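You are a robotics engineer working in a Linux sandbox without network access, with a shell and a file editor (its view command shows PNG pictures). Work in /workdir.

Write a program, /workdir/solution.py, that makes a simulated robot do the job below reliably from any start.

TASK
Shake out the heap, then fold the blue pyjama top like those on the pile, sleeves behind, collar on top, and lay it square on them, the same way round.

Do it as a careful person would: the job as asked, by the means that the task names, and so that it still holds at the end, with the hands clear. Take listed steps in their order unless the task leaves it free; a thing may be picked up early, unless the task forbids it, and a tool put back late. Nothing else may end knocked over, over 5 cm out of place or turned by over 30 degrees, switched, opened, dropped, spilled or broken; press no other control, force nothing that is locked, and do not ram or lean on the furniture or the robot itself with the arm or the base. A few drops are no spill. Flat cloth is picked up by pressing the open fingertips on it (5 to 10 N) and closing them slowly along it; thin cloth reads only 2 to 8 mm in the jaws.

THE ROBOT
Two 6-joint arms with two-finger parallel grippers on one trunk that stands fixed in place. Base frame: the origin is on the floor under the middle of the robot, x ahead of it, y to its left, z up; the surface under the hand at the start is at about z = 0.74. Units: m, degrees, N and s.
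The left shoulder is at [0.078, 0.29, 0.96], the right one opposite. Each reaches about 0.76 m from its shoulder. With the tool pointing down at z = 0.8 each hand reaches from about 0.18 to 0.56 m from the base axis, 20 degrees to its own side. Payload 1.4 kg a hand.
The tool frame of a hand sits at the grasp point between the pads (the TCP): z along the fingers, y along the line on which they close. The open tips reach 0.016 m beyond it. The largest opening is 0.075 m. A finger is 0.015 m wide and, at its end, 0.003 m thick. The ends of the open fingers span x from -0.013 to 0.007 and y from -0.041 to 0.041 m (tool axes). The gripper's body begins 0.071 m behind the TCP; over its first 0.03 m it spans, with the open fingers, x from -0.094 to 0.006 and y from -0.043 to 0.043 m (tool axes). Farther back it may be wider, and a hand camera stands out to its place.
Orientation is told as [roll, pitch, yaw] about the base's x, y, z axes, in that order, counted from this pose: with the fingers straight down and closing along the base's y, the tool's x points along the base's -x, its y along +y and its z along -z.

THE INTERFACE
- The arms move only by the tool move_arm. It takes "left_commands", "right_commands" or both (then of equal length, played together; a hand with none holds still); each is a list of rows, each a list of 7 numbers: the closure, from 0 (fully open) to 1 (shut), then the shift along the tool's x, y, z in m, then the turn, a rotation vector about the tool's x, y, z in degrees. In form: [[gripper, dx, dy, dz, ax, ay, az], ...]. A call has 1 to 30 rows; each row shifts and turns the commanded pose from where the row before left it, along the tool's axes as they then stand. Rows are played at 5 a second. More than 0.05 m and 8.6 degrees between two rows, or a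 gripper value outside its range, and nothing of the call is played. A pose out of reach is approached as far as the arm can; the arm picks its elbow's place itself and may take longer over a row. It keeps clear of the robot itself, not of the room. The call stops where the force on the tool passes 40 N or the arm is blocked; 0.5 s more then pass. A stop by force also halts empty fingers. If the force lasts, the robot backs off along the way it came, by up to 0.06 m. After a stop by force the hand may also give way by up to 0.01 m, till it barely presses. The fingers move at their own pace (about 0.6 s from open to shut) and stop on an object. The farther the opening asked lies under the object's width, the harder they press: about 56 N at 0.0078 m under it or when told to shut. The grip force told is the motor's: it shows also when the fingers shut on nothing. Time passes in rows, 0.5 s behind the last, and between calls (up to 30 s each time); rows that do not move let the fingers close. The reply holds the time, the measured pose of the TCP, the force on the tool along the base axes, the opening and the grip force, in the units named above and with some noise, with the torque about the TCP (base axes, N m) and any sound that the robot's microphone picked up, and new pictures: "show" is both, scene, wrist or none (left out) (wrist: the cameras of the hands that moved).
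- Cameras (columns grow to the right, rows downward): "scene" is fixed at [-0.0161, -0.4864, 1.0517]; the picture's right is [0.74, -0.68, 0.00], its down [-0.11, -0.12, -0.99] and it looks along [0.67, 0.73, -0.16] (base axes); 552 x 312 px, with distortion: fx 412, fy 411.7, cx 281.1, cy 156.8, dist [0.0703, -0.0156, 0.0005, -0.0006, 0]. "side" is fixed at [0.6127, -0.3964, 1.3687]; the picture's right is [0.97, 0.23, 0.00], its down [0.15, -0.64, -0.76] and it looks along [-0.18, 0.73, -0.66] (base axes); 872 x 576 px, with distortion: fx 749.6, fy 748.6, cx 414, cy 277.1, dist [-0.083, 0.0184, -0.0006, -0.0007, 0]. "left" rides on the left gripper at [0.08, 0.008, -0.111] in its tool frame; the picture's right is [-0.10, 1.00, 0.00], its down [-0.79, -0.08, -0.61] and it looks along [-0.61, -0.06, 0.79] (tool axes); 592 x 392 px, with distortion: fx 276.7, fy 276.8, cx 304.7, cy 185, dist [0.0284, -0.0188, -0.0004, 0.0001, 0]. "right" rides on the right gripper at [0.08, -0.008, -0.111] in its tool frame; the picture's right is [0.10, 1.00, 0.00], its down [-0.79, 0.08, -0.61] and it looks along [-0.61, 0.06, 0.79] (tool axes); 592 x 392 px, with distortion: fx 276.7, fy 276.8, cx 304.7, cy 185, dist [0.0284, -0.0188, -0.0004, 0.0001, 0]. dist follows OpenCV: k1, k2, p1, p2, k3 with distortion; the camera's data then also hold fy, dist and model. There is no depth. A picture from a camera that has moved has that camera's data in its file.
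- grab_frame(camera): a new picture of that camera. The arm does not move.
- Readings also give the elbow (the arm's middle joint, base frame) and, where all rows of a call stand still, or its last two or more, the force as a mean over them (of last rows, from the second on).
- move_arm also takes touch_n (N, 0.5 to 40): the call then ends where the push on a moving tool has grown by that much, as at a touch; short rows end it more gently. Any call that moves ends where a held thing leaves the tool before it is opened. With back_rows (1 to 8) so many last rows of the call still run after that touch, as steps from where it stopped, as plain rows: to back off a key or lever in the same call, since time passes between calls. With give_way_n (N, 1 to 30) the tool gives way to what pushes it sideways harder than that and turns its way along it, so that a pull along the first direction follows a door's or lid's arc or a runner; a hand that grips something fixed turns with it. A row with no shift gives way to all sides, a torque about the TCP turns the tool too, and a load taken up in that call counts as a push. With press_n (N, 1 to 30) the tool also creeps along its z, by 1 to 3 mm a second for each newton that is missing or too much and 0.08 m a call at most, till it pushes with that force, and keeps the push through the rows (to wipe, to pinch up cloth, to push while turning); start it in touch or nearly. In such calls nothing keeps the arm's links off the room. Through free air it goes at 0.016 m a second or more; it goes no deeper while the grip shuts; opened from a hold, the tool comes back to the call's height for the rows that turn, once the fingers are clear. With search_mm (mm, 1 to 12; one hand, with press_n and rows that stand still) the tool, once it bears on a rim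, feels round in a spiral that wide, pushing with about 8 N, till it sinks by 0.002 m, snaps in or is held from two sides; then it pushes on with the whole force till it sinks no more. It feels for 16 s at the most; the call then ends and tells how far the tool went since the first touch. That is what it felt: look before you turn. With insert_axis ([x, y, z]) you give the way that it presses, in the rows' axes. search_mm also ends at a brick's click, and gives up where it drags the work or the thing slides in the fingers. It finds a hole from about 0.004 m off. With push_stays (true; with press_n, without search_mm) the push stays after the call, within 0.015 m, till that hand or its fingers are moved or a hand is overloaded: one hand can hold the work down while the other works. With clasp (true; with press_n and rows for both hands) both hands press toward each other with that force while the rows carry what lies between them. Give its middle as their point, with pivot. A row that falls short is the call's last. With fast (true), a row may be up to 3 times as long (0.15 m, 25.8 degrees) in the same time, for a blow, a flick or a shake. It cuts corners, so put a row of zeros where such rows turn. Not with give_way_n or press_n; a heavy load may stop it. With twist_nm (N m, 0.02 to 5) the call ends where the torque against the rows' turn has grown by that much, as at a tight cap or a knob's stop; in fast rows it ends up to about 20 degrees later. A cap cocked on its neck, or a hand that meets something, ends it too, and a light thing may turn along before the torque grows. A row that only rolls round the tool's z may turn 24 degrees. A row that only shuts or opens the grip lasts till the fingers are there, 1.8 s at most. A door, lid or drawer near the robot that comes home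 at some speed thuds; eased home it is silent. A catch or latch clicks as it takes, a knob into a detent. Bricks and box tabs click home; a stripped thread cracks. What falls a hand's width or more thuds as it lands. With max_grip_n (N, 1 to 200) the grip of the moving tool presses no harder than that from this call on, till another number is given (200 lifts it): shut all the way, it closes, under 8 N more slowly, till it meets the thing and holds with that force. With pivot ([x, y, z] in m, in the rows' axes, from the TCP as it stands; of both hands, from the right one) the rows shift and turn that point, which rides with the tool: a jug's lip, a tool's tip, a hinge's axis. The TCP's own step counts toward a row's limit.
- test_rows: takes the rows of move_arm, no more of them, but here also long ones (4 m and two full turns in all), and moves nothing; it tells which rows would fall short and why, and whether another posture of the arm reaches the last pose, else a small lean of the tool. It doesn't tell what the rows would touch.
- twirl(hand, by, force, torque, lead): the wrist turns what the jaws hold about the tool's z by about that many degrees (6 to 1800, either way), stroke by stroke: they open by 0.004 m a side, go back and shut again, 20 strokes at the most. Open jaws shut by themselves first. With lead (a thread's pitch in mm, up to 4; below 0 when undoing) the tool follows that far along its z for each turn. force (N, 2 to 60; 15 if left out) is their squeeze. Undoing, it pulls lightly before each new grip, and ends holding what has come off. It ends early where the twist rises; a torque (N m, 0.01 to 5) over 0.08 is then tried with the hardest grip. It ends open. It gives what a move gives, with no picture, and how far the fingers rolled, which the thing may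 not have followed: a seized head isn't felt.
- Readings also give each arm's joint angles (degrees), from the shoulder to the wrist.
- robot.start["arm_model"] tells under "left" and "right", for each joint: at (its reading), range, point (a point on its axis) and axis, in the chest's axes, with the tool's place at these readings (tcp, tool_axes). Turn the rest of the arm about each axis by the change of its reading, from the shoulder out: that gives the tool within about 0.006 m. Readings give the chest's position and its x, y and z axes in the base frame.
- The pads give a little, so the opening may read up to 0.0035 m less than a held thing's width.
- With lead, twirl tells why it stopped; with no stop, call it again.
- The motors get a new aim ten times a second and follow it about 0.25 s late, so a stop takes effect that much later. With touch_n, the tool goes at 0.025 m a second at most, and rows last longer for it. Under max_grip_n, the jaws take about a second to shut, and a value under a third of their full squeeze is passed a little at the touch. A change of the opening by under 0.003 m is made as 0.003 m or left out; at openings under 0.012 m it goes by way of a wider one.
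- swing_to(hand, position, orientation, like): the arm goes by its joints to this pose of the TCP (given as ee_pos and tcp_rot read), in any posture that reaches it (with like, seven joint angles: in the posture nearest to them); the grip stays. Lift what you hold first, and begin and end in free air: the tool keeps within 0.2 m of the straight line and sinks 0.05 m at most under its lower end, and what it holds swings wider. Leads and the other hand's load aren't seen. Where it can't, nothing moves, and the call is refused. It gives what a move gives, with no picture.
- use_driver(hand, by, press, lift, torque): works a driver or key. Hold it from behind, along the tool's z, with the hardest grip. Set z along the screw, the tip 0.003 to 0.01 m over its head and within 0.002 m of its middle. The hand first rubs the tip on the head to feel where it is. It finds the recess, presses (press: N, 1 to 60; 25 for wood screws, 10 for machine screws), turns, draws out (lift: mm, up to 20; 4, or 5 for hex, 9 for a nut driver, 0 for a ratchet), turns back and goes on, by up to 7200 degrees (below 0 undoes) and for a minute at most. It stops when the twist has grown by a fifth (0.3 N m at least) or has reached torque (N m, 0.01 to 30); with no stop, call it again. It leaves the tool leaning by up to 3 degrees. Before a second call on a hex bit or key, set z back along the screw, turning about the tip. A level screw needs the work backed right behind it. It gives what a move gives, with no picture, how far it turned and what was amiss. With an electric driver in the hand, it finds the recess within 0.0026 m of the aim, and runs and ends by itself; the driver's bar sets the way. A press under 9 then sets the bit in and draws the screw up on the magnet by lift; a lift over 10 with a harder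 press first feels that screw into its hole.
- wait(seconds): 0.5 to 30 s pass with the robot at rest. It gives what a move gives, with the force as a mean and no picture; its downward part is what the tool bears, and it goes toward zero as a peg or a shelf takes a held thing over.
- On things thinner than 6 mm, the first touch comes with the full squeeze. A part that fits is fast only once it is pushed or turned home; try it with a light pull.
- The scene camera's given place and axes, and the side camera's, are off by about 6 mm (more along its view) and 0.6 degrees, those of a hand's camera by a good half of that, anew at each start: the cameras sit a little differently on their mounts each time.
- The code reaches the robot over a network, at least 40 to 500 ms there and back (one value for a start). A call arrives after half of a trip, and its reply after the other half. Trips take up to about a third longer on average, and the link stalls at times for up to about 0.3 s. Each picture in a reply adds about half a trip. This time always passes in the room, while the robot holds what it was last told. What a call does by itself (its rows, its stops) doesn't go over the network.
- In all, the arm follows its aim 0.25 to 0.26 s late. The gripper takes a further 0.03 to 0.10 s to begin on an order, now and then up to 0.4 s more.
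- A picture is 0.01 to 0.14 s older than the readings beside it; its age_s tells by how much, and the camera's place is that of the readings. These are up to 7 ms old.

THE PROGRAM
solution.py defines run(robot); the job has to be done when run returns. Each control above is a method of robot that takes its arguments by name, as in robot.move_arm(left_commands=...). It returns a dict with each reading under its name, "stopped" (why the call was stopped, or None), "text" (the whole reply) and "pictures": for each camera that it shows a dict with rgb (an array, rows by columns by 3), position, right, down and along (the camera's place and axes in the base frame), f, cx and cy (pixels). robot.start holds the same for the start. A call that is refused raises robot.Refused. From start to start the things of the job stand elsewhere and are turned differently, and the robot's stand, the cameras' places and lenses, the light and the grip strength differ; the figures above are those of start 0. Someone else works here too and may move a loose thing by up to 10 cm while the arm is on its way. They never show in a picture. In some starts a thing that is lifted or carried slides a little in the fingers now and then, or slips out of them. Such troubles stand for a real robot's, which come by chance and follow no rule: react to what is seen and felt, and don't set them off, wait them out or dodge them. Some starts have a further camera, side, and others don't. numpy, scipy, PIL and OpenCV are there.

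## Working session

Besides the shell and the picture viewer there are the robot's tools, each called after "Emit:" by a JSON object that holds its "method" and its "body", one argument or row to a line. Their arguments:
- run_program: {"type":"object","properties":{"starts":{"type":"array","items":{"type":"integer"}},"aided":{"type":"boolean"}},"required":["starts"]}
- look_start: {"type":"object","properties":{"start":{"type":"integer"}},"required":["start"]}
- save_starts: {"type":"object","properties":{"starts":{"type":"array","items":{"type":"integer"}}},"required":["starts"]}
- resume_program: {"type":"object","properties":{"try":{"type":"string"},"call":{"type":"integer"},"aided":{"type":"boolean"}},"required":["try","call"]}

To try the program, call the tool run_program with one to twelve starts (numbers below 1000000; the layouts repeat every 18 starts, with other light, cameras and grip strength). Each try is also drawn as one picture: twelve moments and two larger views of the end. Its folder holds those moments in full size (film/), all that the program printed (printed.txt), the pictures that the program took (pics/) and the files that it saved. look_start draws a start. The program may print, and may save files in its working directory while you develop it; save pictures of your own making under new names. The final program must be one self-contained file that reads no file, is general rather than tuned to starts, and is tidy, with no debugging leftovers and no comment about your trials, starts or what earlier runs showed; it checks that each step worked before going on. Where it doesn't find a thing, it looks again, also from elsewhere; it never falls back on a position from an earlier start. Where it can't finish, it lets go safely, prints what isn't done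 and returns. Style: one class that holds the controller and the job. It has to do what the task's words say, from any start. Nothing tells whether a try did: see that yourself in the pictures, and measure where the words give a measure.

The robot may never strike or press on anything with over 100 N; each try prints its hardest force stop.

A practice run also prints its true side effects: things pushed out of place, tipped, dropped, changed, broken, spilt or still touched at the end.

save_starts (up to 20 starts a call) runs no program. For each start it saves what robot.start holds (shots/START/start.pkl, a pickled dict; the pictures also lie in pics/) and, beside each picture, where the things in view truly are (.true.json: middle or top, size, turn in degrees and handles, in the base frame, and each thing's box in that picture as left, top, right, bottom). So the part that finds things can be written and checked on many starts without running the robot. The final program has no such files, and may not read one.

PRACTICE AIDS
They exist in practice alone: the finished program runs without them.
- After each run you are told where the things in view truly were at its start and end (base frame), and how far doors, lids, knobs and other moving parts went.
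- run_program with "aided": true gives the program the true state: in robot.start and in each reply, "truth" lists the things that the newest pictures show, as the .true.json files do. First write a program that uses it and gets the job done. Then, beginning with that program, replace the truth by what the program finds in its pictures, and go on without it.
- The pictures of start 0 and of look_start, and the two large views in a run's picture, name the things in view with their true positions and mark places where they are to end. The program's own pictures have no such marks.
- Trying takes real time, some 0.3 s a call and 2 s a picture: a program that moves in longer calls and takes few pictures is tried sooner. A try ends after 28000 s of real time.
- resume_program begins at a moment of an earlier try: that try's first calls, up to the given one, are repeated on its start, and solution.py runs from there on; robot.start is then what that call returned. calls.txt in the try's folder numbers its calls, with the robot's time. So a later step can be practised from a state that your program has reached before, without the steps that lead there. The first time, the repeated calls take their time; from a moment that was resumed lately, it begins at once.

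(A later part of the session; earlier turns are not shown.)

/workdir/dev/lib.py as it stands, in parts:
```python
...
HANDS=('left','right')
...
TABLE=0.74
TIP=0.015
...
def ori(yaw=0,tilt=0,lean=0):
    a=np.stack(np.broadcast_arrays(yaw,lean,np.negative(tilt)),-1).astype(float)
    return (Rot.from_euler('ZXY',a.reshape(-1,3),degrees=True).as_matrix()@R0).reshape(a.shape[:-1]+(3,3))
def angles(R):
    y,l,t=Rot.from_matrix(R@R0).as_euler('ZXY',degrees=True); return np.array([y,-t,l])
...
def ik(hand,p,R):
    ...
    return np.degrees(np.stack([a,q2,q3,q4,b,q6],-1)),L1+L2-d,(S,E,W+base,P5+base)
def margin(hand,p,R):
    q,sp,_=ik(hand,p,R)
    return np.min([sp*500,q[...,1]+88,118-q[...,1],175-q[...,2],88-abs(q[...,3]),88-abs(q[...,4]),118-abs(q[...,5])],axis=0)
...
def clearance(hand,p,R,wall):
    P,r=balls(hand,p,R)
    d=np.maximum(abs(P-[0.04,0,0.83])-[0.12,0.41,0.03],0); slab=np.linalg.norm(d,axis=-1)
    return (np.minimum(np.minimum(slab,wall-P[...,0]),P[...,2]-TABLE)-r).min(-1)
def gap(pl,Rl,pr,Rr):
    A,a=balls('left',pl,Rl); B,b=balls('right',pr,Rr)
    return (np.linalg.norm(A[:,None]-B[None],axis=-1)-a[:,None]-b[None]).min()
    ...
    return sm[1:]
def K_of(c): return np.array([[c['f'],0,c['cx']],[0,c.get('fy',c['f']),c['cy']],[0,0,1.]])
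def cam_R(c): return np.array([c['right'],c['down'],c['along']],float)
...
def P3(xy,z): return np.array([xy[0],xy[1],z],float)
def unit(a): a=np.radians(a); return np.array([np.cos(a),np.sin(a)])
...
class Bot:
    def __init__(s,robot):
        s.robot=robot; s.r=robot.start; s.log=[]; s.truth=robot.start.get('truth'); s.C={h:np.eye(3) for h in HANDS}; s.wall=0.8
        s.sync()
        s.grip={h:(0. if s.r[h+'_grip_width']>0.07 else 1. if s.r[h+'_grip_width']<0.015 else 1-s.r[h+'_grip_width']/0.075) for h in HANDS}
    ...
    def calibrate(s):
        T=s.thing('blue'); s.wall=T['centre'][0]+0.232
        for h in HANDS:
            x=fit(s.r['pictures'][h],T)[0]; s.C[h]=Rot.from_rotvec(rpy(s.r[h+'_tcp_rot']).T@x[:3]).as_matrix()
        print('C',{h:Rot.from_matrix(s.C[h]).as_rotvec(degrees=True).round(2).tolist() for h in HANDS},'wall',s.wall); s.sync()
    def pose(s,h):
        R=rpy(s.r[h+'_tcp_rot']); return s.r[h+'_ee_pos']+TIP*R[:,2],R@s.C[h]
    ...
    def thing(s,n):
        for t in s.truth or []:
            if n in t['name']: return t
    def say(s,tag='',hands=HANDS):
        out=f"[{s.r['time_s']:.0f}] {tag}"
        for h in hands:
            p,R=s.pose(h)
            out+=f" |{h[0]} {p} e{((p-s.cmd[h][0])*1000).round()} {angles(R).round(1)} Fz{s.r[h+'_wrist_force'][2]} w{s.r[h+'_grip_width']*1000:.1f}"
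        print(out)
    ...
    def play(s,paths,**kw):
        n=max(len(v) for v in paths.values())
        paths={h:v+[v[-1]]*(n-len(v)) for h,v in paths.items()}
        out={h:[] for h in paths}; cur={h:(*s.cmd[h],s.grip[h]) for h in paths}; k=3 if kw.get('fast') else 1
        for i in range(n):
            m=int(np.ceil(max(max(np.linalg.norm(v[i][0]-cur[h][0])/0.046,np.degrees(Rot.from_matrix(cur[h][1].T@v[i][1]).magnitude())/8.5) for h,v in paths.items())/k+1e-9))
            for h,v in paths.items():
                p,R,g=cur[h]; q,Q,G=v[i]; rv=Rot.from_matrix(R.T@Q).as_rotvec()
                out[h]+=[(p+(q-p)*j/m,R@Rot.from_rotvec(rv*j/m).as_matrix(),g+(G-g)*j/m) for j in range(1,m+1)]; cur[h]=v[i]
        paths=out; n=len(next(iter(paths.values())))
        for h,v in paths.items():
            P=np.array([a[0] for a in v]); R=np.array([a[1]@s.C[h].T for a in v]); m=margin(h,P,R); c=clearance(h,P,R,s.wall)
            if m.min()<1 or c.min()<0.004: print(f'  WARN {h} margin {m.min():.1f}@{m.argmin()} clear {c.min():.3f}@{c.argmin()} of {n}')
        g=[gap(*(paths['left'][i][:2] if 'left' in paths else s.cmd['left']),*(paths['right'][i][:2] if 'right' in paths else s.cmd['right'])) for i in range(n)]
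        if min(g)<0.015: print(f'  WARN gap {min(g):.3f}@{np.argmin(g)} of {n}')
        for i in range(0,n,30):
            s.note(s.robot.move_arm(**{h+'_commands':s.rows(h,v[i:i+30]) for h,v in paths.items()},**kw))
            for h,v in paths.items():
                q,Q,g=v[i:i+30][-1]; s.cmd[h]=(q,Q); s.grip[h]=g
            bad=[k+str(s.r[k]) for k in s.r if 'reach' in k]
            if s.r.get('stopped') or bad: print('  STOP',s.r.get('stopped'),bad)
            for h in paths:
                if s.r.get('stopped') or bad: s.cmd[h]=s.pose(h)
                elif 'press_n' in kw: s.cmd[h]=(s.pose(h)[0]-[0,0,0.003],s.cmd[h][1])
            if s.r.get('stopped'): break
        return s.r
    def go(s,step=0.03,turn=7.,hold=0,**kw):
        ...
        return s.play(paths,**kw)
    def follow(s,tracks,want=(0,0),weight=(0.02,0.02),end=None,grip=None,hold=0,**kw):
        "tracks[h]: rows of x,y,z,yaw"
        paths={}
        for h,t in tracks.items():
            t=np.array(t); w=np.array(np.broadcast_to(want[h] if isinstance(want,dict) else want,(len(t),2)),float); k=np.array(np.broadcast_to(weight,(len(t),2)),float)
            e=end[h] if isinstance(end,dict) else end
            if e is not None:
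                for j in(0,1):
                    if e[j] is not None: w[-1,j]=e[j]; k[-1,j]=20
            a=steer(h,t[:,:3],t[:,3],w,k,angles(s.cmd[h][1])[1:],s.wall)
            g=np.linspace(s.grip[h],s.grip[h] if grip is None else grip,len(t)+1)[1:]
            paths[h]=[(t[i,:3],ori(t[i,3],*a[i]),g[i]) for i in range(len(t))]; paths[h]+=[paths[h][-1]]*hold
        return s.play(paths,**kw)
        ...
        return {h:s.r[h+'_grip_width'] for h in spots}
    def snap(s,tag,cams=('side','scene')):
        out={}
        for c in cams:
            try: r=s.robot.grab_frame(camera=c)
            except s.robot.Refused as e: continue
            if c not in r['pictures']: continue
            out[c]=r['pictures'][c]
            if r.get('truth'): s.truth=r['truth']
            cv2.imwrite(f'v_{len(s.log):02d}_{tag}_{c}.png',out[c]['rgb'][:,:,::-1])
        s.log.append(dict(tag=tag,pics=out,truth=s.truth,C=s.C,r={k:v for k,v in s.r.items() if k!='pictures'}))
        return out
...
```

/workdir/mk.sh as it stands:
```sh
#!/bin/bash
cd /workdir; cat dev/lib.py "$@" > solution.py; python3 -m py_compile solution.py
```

View /workdir/tmp/a.png

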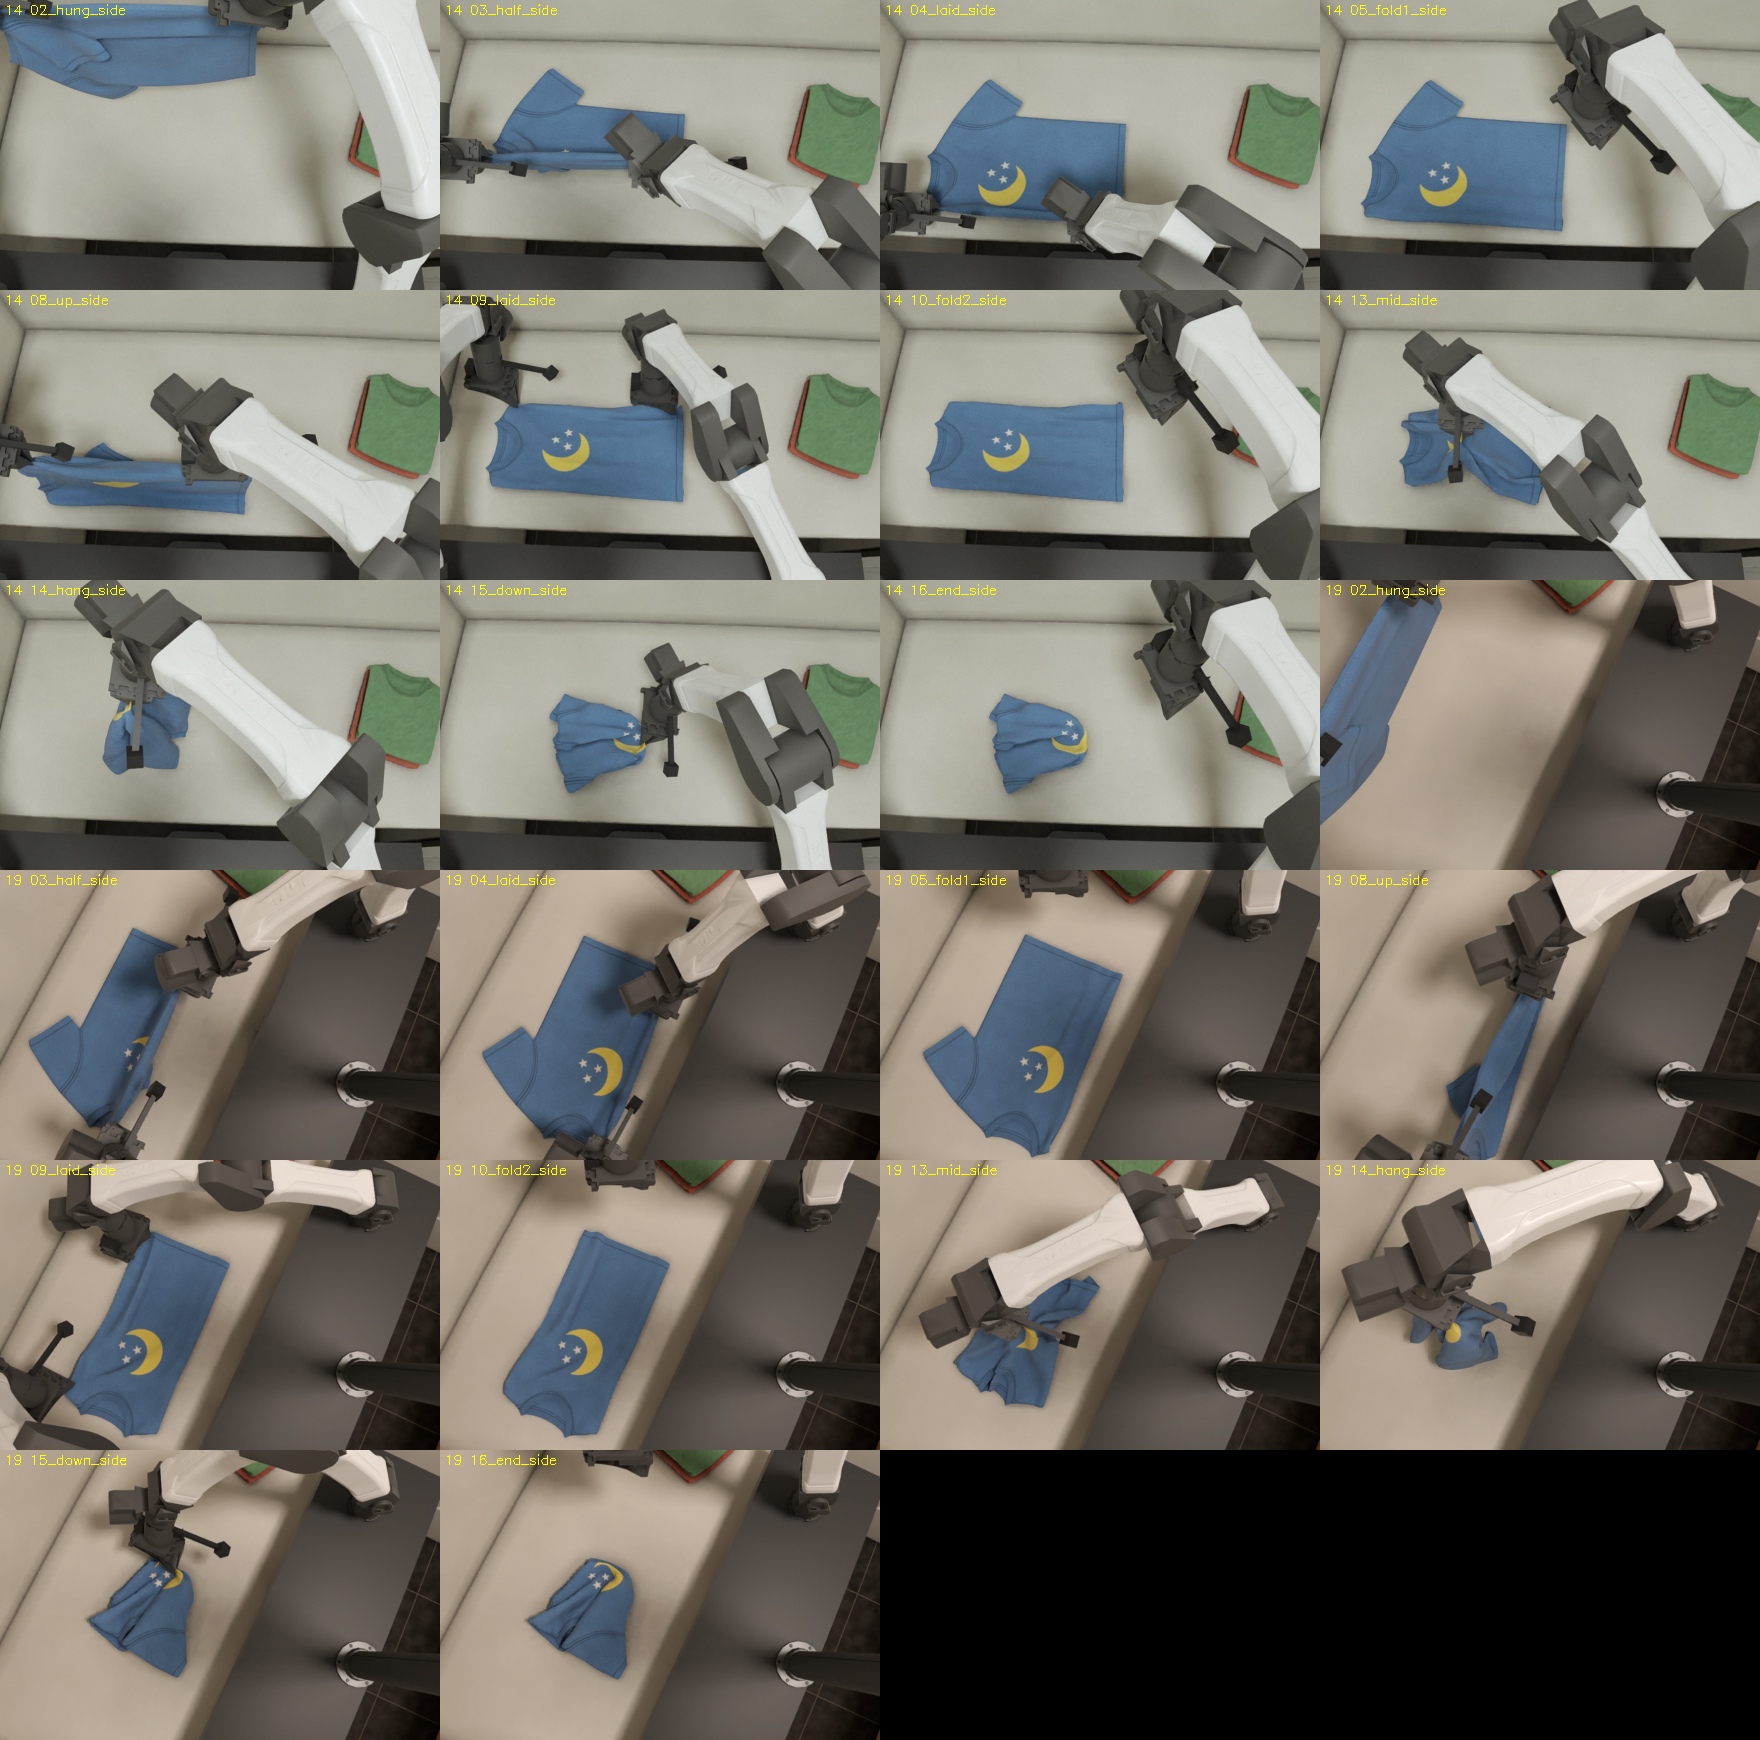

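View /workdir/tmp/b.png

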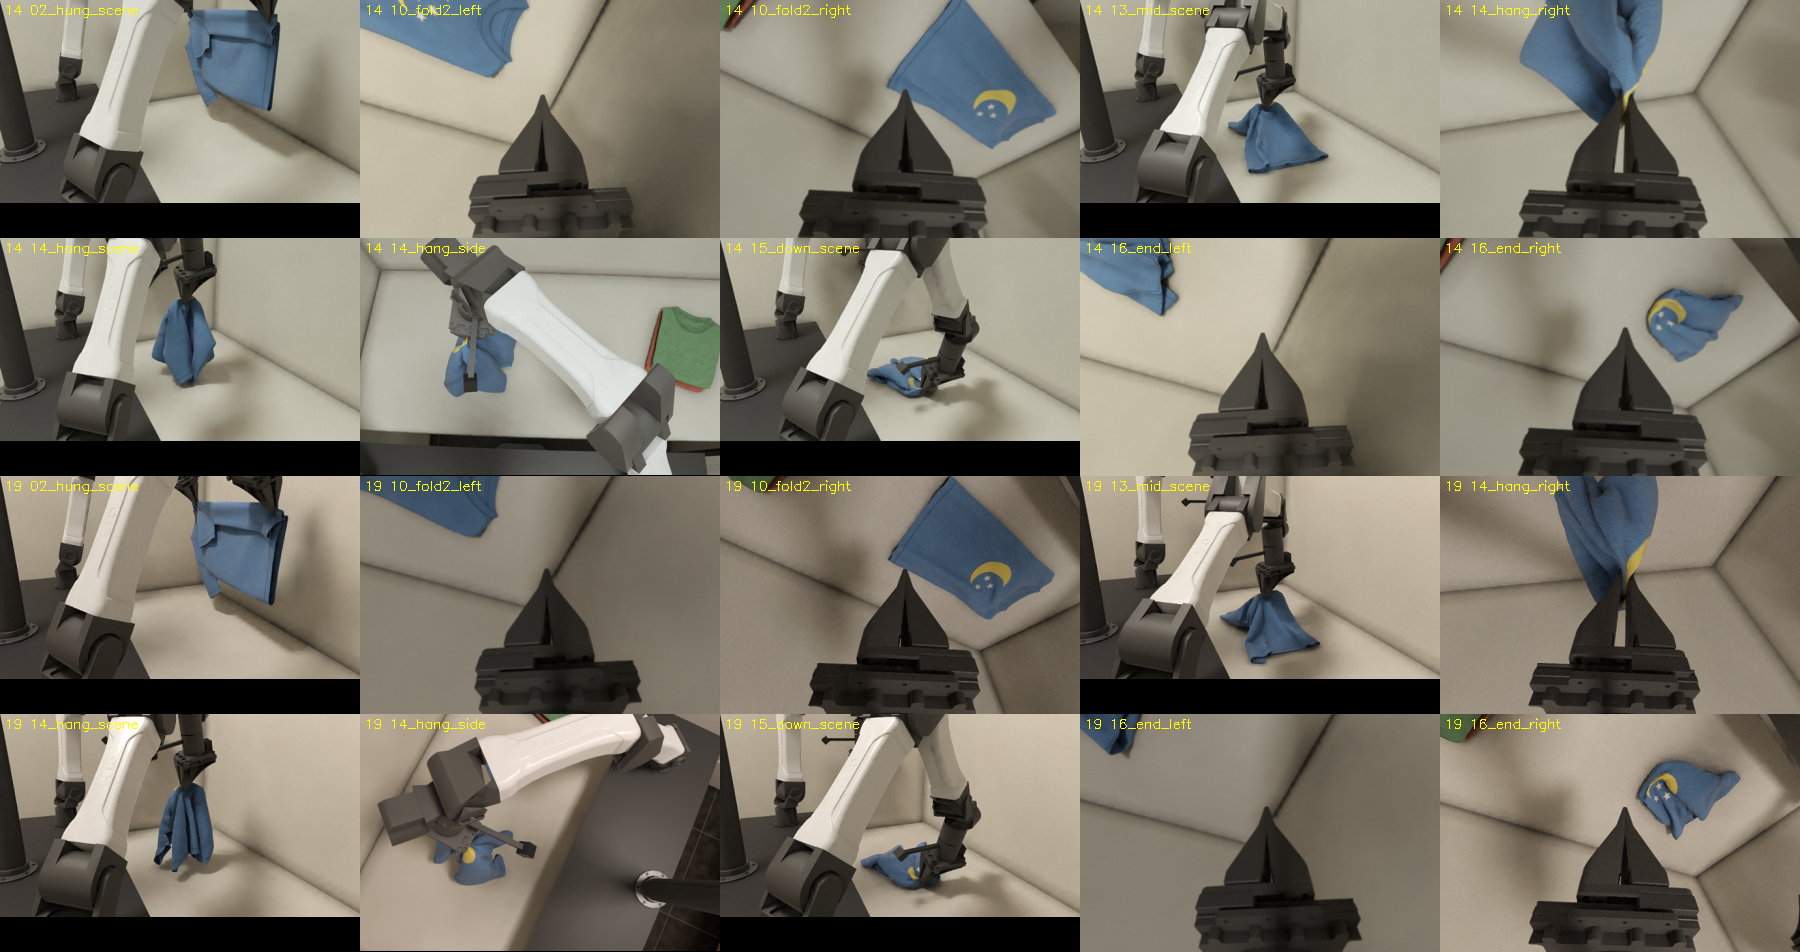

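```bash
cd /workdir; grep -v "^{" runs/007_start23/printed.txt | cut -c1-250 | head -12; python3 - <<'E'
import re
s=open('dev/lib.py').read()
a=s.index("def margin(hand"); b=s.index("def K_of(c)")
s=s[:a]+'''def margins(hand,p,R):
    q,sp,_=ik(hand,p,R)
    return np.stack([sp*700,118-q[...,1],175-q[...,2],88-abs(q[...,3]),88-abs(q[...,4]),118-abs(q[...,5])],-1)
def margin(hand,p,R): return margins(hand,p,R).min(-1)
BALLS=np.array([[x,y,z,0.008] for x in(-0.09,-0.044,0.002) for y in(-0.042,0.042) for z in(-0.074,-0.1)]+[[-0.044,0,-0.125,0.037],[-0.044,0,-0.17,0.045],[0.08,0,-0.111,0.02],[0.04,0,-0.125,0.012],[-0.005,0,-0.035,0.02]])-[0,0,TIP,0]
RAD=np.r_[BALLS[:,3],[0.05]*2,[0.045]*7]
def balls(hand,p,R):
    S,E,W,P5=ik(hand,p,R)[2]
    return np.concatenate([p[...,None,:]+np.einsum('...ij,kj->...ki',R,BALLS[:,:3]),np.stack([W,(W+P5)/2]+[E+(W-E)*t for t in(0,.25,.5,.75)]+[S+(E-S)*t for t in(.3,.55,.8)],-2)],-2)
def box_dist(P,half):
    d=abs(P)-half; return np.linalg.norm(np.maximum(d,0),axis=-1)+np.minimum(d.max(-1),0)
def clearances(P,room):
    out=[box_dist(P-[0.04,0,0.83],[0.12,0.41,0.03]),room['wall']-P[...,0],room['left']-P[...,1],P[...,1]-room['right'],P[...,2]-TABLE]
    if room.get('pile') is not None:
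        c,a=room['pile']; out.append(box_dist((P-P3(c,TABLE))@Rot.from_euler('z',a,degrees=True).as_matrix(),[0.118,0.098,0.044]))
    return np.stack([(d-RAD).min(-1) for d in out],-1)
def gaps(A,B): return (np.linalg.norm(A[...,:,None,:]-B[...,None,:,:],axis=-1)-RAD[:,None]-RAD).min(-1)
def ori6(t): return ori(t[...,3],t[...,4],t[...,5])
def plan(tracks,weights,start,room,reach=4.,clear=0.014,apart=0.04,smooth=0.5):
    "tracks[h]: n x 6 wanted tip poses; the angles give way to the arms' limits"
    hands=list(tracks); n=len(tracks[hands[0]]); T=np.array([tracks[h] for h in hands],float); W=np.array([np.broadcast_to(weights[h],(n,3)) for h in hands])
    fixed={h:balls(h,start[h][:3],ori6(start[h])) for h in HANDS if h not in hands}; A0=np.array([start[h][3:] for h in hands])
    def bad(A):
        B=dict(fixed); out=[]
        for k,h in enumerate(hands):
            R=ori(*np.moveaxis(A[k],-1,0)); B[h]=balls(h,T[k,:,:3],R)
            out+=[np.maximum(reach-margins(h,T[k,:,:3],R),0)*4,np.maximum(clear-clearances(B[h],room),0)*2000]
        return np.concatenate(out+[np.maximum(apart-gaps(B['left'],B['right']),0)*800],-1)
    m=len(hands)*3; D=np.eye(n)-np.eye(n,k=-1); D2=(D@D)[1:]*2*smooth; D=np.vstack([D*smooth,D2])
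    def unpack(x): return x.reshape(n,len(hands),3).transpose(1,0,2)
    def res(x):
        A=unpack(x); X=x.reshape(n,m)
        return np.r_[bad(A).ravel(),((A-T[...,3:])*W).transpose(1,0,2).ravel(),(D@(X-A0.ravel())).ravel()]
    lin=np.vstack([np.diag(W.transpose(1,0,2).ravel()),np.kron(D,np.eye(m))])
    def jac(x):
        b0=bad(unpack(x)); J=np.zeros(b0.shape+(n,m)); i=np.arange(n)
        for j in range(m):
            X=x.reshape(n,m).copy(); X[:,j]+=0.05; J[i,:,i,j]=(bad(unpack(X.ravel()))-b0)/0.05
        return np.vstack([J.reshape(-1,n*m),lin])
    x=T[...,3:].transpose(1,0,2).ravel().copy(); r=res(x); lam=0.01
    for it in range(40):
        J=jac(x); J=J[np.any(J!=0,1)|True]; H=J.T@J; g=J.T@r
        for k in range(8):
            d=np.linalg.solve(H+lam*np.eye(len(x)),-g); r2=res(x+d)
            if r2@r2<r@r: break
            lam=lam*5+0.01
        else: break
        gain=r@r-r2@r2; x+=d; r=r2; lam/=4
        if gain<1e-3*(r@r)+0.01: break
    T[...,3:]=unpack(x)
    return dict(zip(hands,T)),bad(unpack(x)).max()
'''+s[b:]
s=s.replace("s.wall=0.8\n","s.room=dict(wall=0.8,left=0.7,right=-0.9)\n").replace("s.wall=T['centre'][0]+0.232","s.wall=T['centre'][0]+0.232; G=s.thing('green'); s.room=dict(wall=s.wall,left=T['centre'][1]+0.46,right=T['centre'][1]-0.69,pile=(np.array(G['centre'][:2]),G['yaw']+90) if G else None)")
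s=s.replace("c=clearance(h,P,R,s.wall)","cc=clearances(balls(h,P,R),s.room); c=cc.min(-1)").replace("clear {c.min():.3f}@{c.argmin()}","clear {c.min():.3f}@{c.argmin()}/{cc.min(0).argmin()}")
s=s.replace("g=[gap(*(paths['left'][i][:2] if 'left' in paths else s.cmd['left']),*(paths['right'][i][:2] if 'right' in paths else s.cmd['right'])) for i in range(n)]","g=[gaps(*[balls(h,*(paths[h][i][:2] if h in paths else s.cmd[h])) for h in HANDS]).min() for i in range(n)]").replace("if min(g)<0.015","if min(g)<0.025")
s=s.replace("            if s.r.get('stopped'): break","            if s.r.get('stopped') or bad: break")
a=s.index("    def follow(s"); b=s.index("    def snap(s")
s=s[:a]+'''    def at(s,h): return np.r_[s.cmd[h][0],angles(s.cmd[h][1])]
    def track(s,way,step=0.03,turn=6.,start=None):
        cur={h:s.at(h) if start is None else start[h] for h in way}; out={h:[] for h in way}
        way={h:np.atleast_2d(np.array(w,float)) for h,w in way.items()}
        for k in range(len(next(iter(way.values())))):
            n=int(np.ceil(max([1]+[max(np.linalg.norm(w[k][:3]-cur[h][:3])/step,np.linalg.norm(w[k][3:]-cur[h][3:])/turn) for h,w in way.items()])))
            for h,w in way.items(): out[h]+=list(np.linspace(cur[h],w[k],n+1)[1:]); cur[h]=w[k]
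        return {h:np.array(v) for h,v in out.items()}
    def follow(s,way,weight=(0.3,0.1,0.1),exact=False,grip=None,hold=0,step=0.03,turn=6.,opts={},**kw):
        tr=s.track(way,step,turn); n=len(next(iter(tr.values())))
        W={h:np.array(np.broadcast_to(weight[h] if isinstance(weight,dict) else weight,(n,3))) for h in tr}
        if exact:
            for h in W: W[h][-1]=100
        T,bad=plan(tr,W,{h:s.at(h) for h in HANDS},s.room,**opts); paths={}
        for h,t in T.items():
            g=np.linspace(s.grip[h],s.grip[h] if grip is None else grip,n+1)[1:]
            paths[h]=[(t[i,:3],ori6(t[i]),g[i]) for i in range(n)]; paths[h]+=[paths[h][-1]]*hold
        return s.play(paths,**kw)
    def pinch_pose(s,h,xy,yaw,z=TABLE,tilt=0,other=None):
        t=np.arange(-45,46.); c=0.01*(t-tilt)**2
        for dz in(0,0.04):
            P=np.tile(P3(xy,z+dz),(len(t),1)); R=ori(yaw,t); B=balls(h,P,R)
            c+=((np.maximum(5-margins(h,P,R),0)*4)**2).sum(1)+((np.maximum(0.014-clearances(B,s.room),0)*2000)**2).sum(1)
            if other is not None: c+=((np.maximum(0.04-gaps(B,other),0)*800)**2).sum(1)
        return np.r_[xy,z,yaw,t[c.argmin()],0]
    def pinch(s,spots,opening=0.06,force=7,snap=None,nrows=5,via=None):
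        "spots[h]: 6-pose of the tips on the surface"
        up=np.array([0,0,1.,0,0,0])
        s.follow({h:([via[h]] if via else [])+[v+0.045*up] for h,v in spots.items()},exact=True,grip=1-opening/0.075,step=0.04)
        s.go(**{h:(v[:3]+[0,0,0.016],ori6(v)) for h,v in spots.items()},hold=2,step=0.02)
        for h in spots: s.cmd[h]=s.pose(h)
        s.go(**{h:(v[:3]+[0,0,0.008]-0.005*ori6(v)[:,2]*[1,1,0],ori6(v)) for h,v in spots.items()},hold=1)
        s.go(**{h:(None,) for h in spots},hold=5,press_n=force)
        print('   torque',{h[0]:(round(float(s.pose(h)[1][:,0]@s.r[h+'_wrist_torque']),2),s.r[h+'_wrist_force'][2],((s.pose(h)[0]-spots[h][:3])*1000).round().tolist(),angles(s.pose(h)[1]).round(1).tolist()) for h in spots})
        if snap: s.snap(snap+'0',tuple(spots))
        s.play({h:[(*s.cmd[h],g) for g in np.linspace(s.grip[h],1,nrows+1)[1:]]+[(*s.cmd[h],1)] for h in spots},press_n=force)
        s.say('pinched',tuple(spots))
        if snap: s.snap(snap+'1',tuple(spots))
        return {h:s.r[h+'_grip_width'] for h in spots}
'''+s[b:]
open('dev/lib.py','w').write(s)
E
cat > tools/reach.py <<'E'
import sys; sys.path.insert(0,'dev')
from lib import *
import json,glob
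def layout(n):
    th={}
    for f in glob.glob(f'/workdir/shots/{n if n else 18}/pics/*.true.json'):
        for t in json.load(open(f))['things']: th[t['name']]=t
    T=th['blue pyjama top'];G=th['folded green pyjama top']
    return T,dict(wall=T['centre'][0]+0.232,left=T['centre'][1]+0.46,right=T['centre'][1]-0.69,pile=(np.array(G['centre'][:2]),G['yaw']+90))
def run_track(c,a,off,S=0.08):
    u=unit(a);v=unit(a+90); out={}
    for h,sg in(('left',1),('right',-1)):
        out[h]=np.array([np.r_[c+off+u*(0.105-0.21*t)+sg*S*v,0.80+0.19*(1-t),a-90,20 if sg>0 else 0,30] for t in np.linspace(0,1,8)])
    return out
if __name__=='__main__':
  for n in range(18):
    T,room=layout(n); c,a=room['pile']; t0=time.time()
    d=np.array([0.06,0.3])-(c+0.11*unit(a)+0.08*unit(a+90)); d/=np.linalg.norm(d)
    for k in np.arange(0,0.25,0.02):
        tr=run_track(c,a,d*k); st={h:tr[h][0] for h in HANDS}
        st['left']=np.r_[st['left'][:3],a-80,55,50]
        P,bad=plan(tr,{'left':(0.15,0.1,0.05),'right':(0.3,0.1,0.05)},st,room,smooth=0.1)
        if bad<10: break
    print(n,'a',a,'off %.2f'%k,'bad %.1f'%bad,'L',(P['left'][[0,-1],3:]-[a-90,0,0]).round().tolist(),'R',(P['right'][[0,-1],3:]-[a-90,0,0]).round().tolist(),'%.1fs'%(time.time()-t0))
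E
python3 tools/reach.py
```

```text
C {'left': [2.18, -3.51, -2.67], 'right': [-0.46, 2.9, 0.48]} wall 0.679
  WARN left margin 0.3@8 clear 0.022@8 of 9
  WARN gap 0.000@8 of 9
  STOP None ['left hand out of reach, approached as far as the arm canrow 9 (row 9: the arm would meet the other arm; short by 0.03 m and 3.0 degrees)', 'right hand out of reach, approached as far as the arm canrow 9 (row 9: the arm would meet the ot
  WARN gap 0.007@3 of 6
  STOP None ['left hand out of reach, approached as far as the arm canrow 1 (row 1: the arm would meet the other arm; short by 0.012 m and 1.0 degrees)']
  WARN gap 0.009@2 of 4
  STOP None ['left hand out of reach, approached as far as the arm canrow 2 (row 2: the arm would meet the other arm; short by 0.015 m and 1.0 degrees)']
   torque {'l': (0.03, 0.6, [-0.008, 0.002, 0.023], [-0.1, 30.3, -0.2]), 'r': (0.07, 1.6, [-0.002, -0.006, 0.005], [-0.6, -11.4, -0.0])}
  STOP None ['left hand out of reach, approached as far as the arm canrow 5 (row 5: the arm is stretched; short by 0.0 m and 0.0 degrees)']
[21] pinched |l [0.615 0.065 0.748] e[0. 0. 0.] [-0.3 31.  -0. ] Fz0.7 w0.0 |r [0.235 0.061 0.743] e[0. 0. 0.] [ -0.7 -12.7   1. ] Fz9.7 w3.9
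  WARN left margin -1.4@0 clear 0.016@0 of 1
0 a 7.0 off 0.00 bad 1.0 L [[-2.0, 60.0, 72.0], [-7.0, 44.0, 38.0]] R [[-1.0, 4.0, 45.0], [-1.0, 19.0, 62.0]] 0.1s
1 a -21.0 off 0.02 bad 0.6 L [[2.0, 48.0, 76.0], [0.0, 19.0, 29.0]] R [[0.0, -2.0, 37.0], [2.0, -16.0, 19.0]] 0.4s
2 a 8.0 off 0.08 bad 0.2 L [[-1.0, 49.0, 68.0], [4.0, 39.0, 21.0]] R [[-0.0, 3.0, 32.0], [1.0, -11.0, 9.0]] 1.1s
3 a -7.0 off 0.00 bad 0.2 L [[1.0, 50.0, 62.0], [-2.0, 25.0, 31.0]] R [[0.0, -1.0, 36.0], [0.0, -8.0, 35.0]] 0.2s
4 a -20.0 off 0.14 bad 0.6 L [[3.0, 48.0, 74.0], [1.0, 24.0, 21.0]] R [[0.0, -2.0, 37.0], [1.0, -8.0, 19.0]] 0.7s
5 a 4.0 off 0.06 bad 0.7 L [[-0.0, 52.0, 68.0], [-3.0, 33.0, 41.0]] R [[-0.0, -0.0, 36.0], [0.0, -2.0, 46.0]] 0.8s
6 a 4.0 off 0.00 bad 1.0 L [[4.0, 44.0, 57.0], [-11.0, 36.0, 5.0]] R [[0.0, -2.0, 45.0], [-1.0, -4.0, 44.0]] 0.1s
7 a 9.0 off 0.00 bad 0.7 L [[3.0, 47.0, 61.0], [-12.0, 40.0, 11.0]] R [[-0.0, 0.0, 42.0], [-0.0, 8.0, 22.0]] 0.3s
8 a 8.0 off 0.00 bad 5.7 L [[1.0, 67.0, 72.0], [-12.0, 42.0, 21.0]] R [[18.0, 50.0, 78.0], [-1.0, 5.0, 45.0]] 0.1s
9 a 3.0 off 0.02 bad 2.8 L [[-7.0, 57.0, 88.0], [-7.0, 32.0, 40.0]] R [[-0.0, -1.0, 40.0], [1.0, -0.0, 57.0]] 0.5s
10 a -2.0 off 0.00 bad 0.5 L [[-2.0, 54.0, 75.0], [-2.0, 27.0, 45.0]] R [[-0.0, -1.0, 55.0], [0.0, -7.0, 51.0]] 0.1s
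11 a -10.0 off 0.08 bad 0.6 L [[1.0, 49.0, 76.0], [-0.0, 17.0, 36.0]] R [[-0.0, -2.0, 37.0], [1.0, -11.0, 35.0]] 0.7s
12 a -10.0 off 0.06 bad 0.5 L [[-1.0, 51.0, 75.0], [-10.0, 38.0, 16.0]] R [[-0.0, -1.0, 37.0], [-0.0, 5.0, 35.0]] 0.7s
13 a 20.0 off 0.00 bad 1.9 L [[6.0, 56.0, 84.0], [-8.0, 46.0, 46.0]] R [[-1.0, 11.0, 58.0], [-0.0, 3.0, 39.0]] 0.1s
14 a -20.0 off 0.12 bad 0.8 L [[2.0, 48.0, 80.0], [-0.0, 21.0, 29.0]] R [[0.0, -2.0, 38.0], [0.0, -9.0, 29.0]] 0.8s
15 a 1.0 off 0.00 bad 0.4 L [[1.0, 50.0, 65.0], [-1.0, 22.0, 46.0]] R [[0.0, -1.0, 40.0], [0.0, -8.0, 46.0]] 0.2s
16 a -12.0 off 0.06 bad 4.2 L [[-6.0, 57.0, 89.0], [-4.0, 42.0, 16.0]] R [[-0.0, -0.0, 31.0], [0.0, -2.0, 37.0]] 0.5s
17 a -33.0 off 0.00 bad 0.9 L [[7.0, 40.0, 83.0], [1.0, 26.0, 21.0]] R [[0.0, -2.0, 36.0], [4.0, -6.0, 17.0]] 0.2s
```

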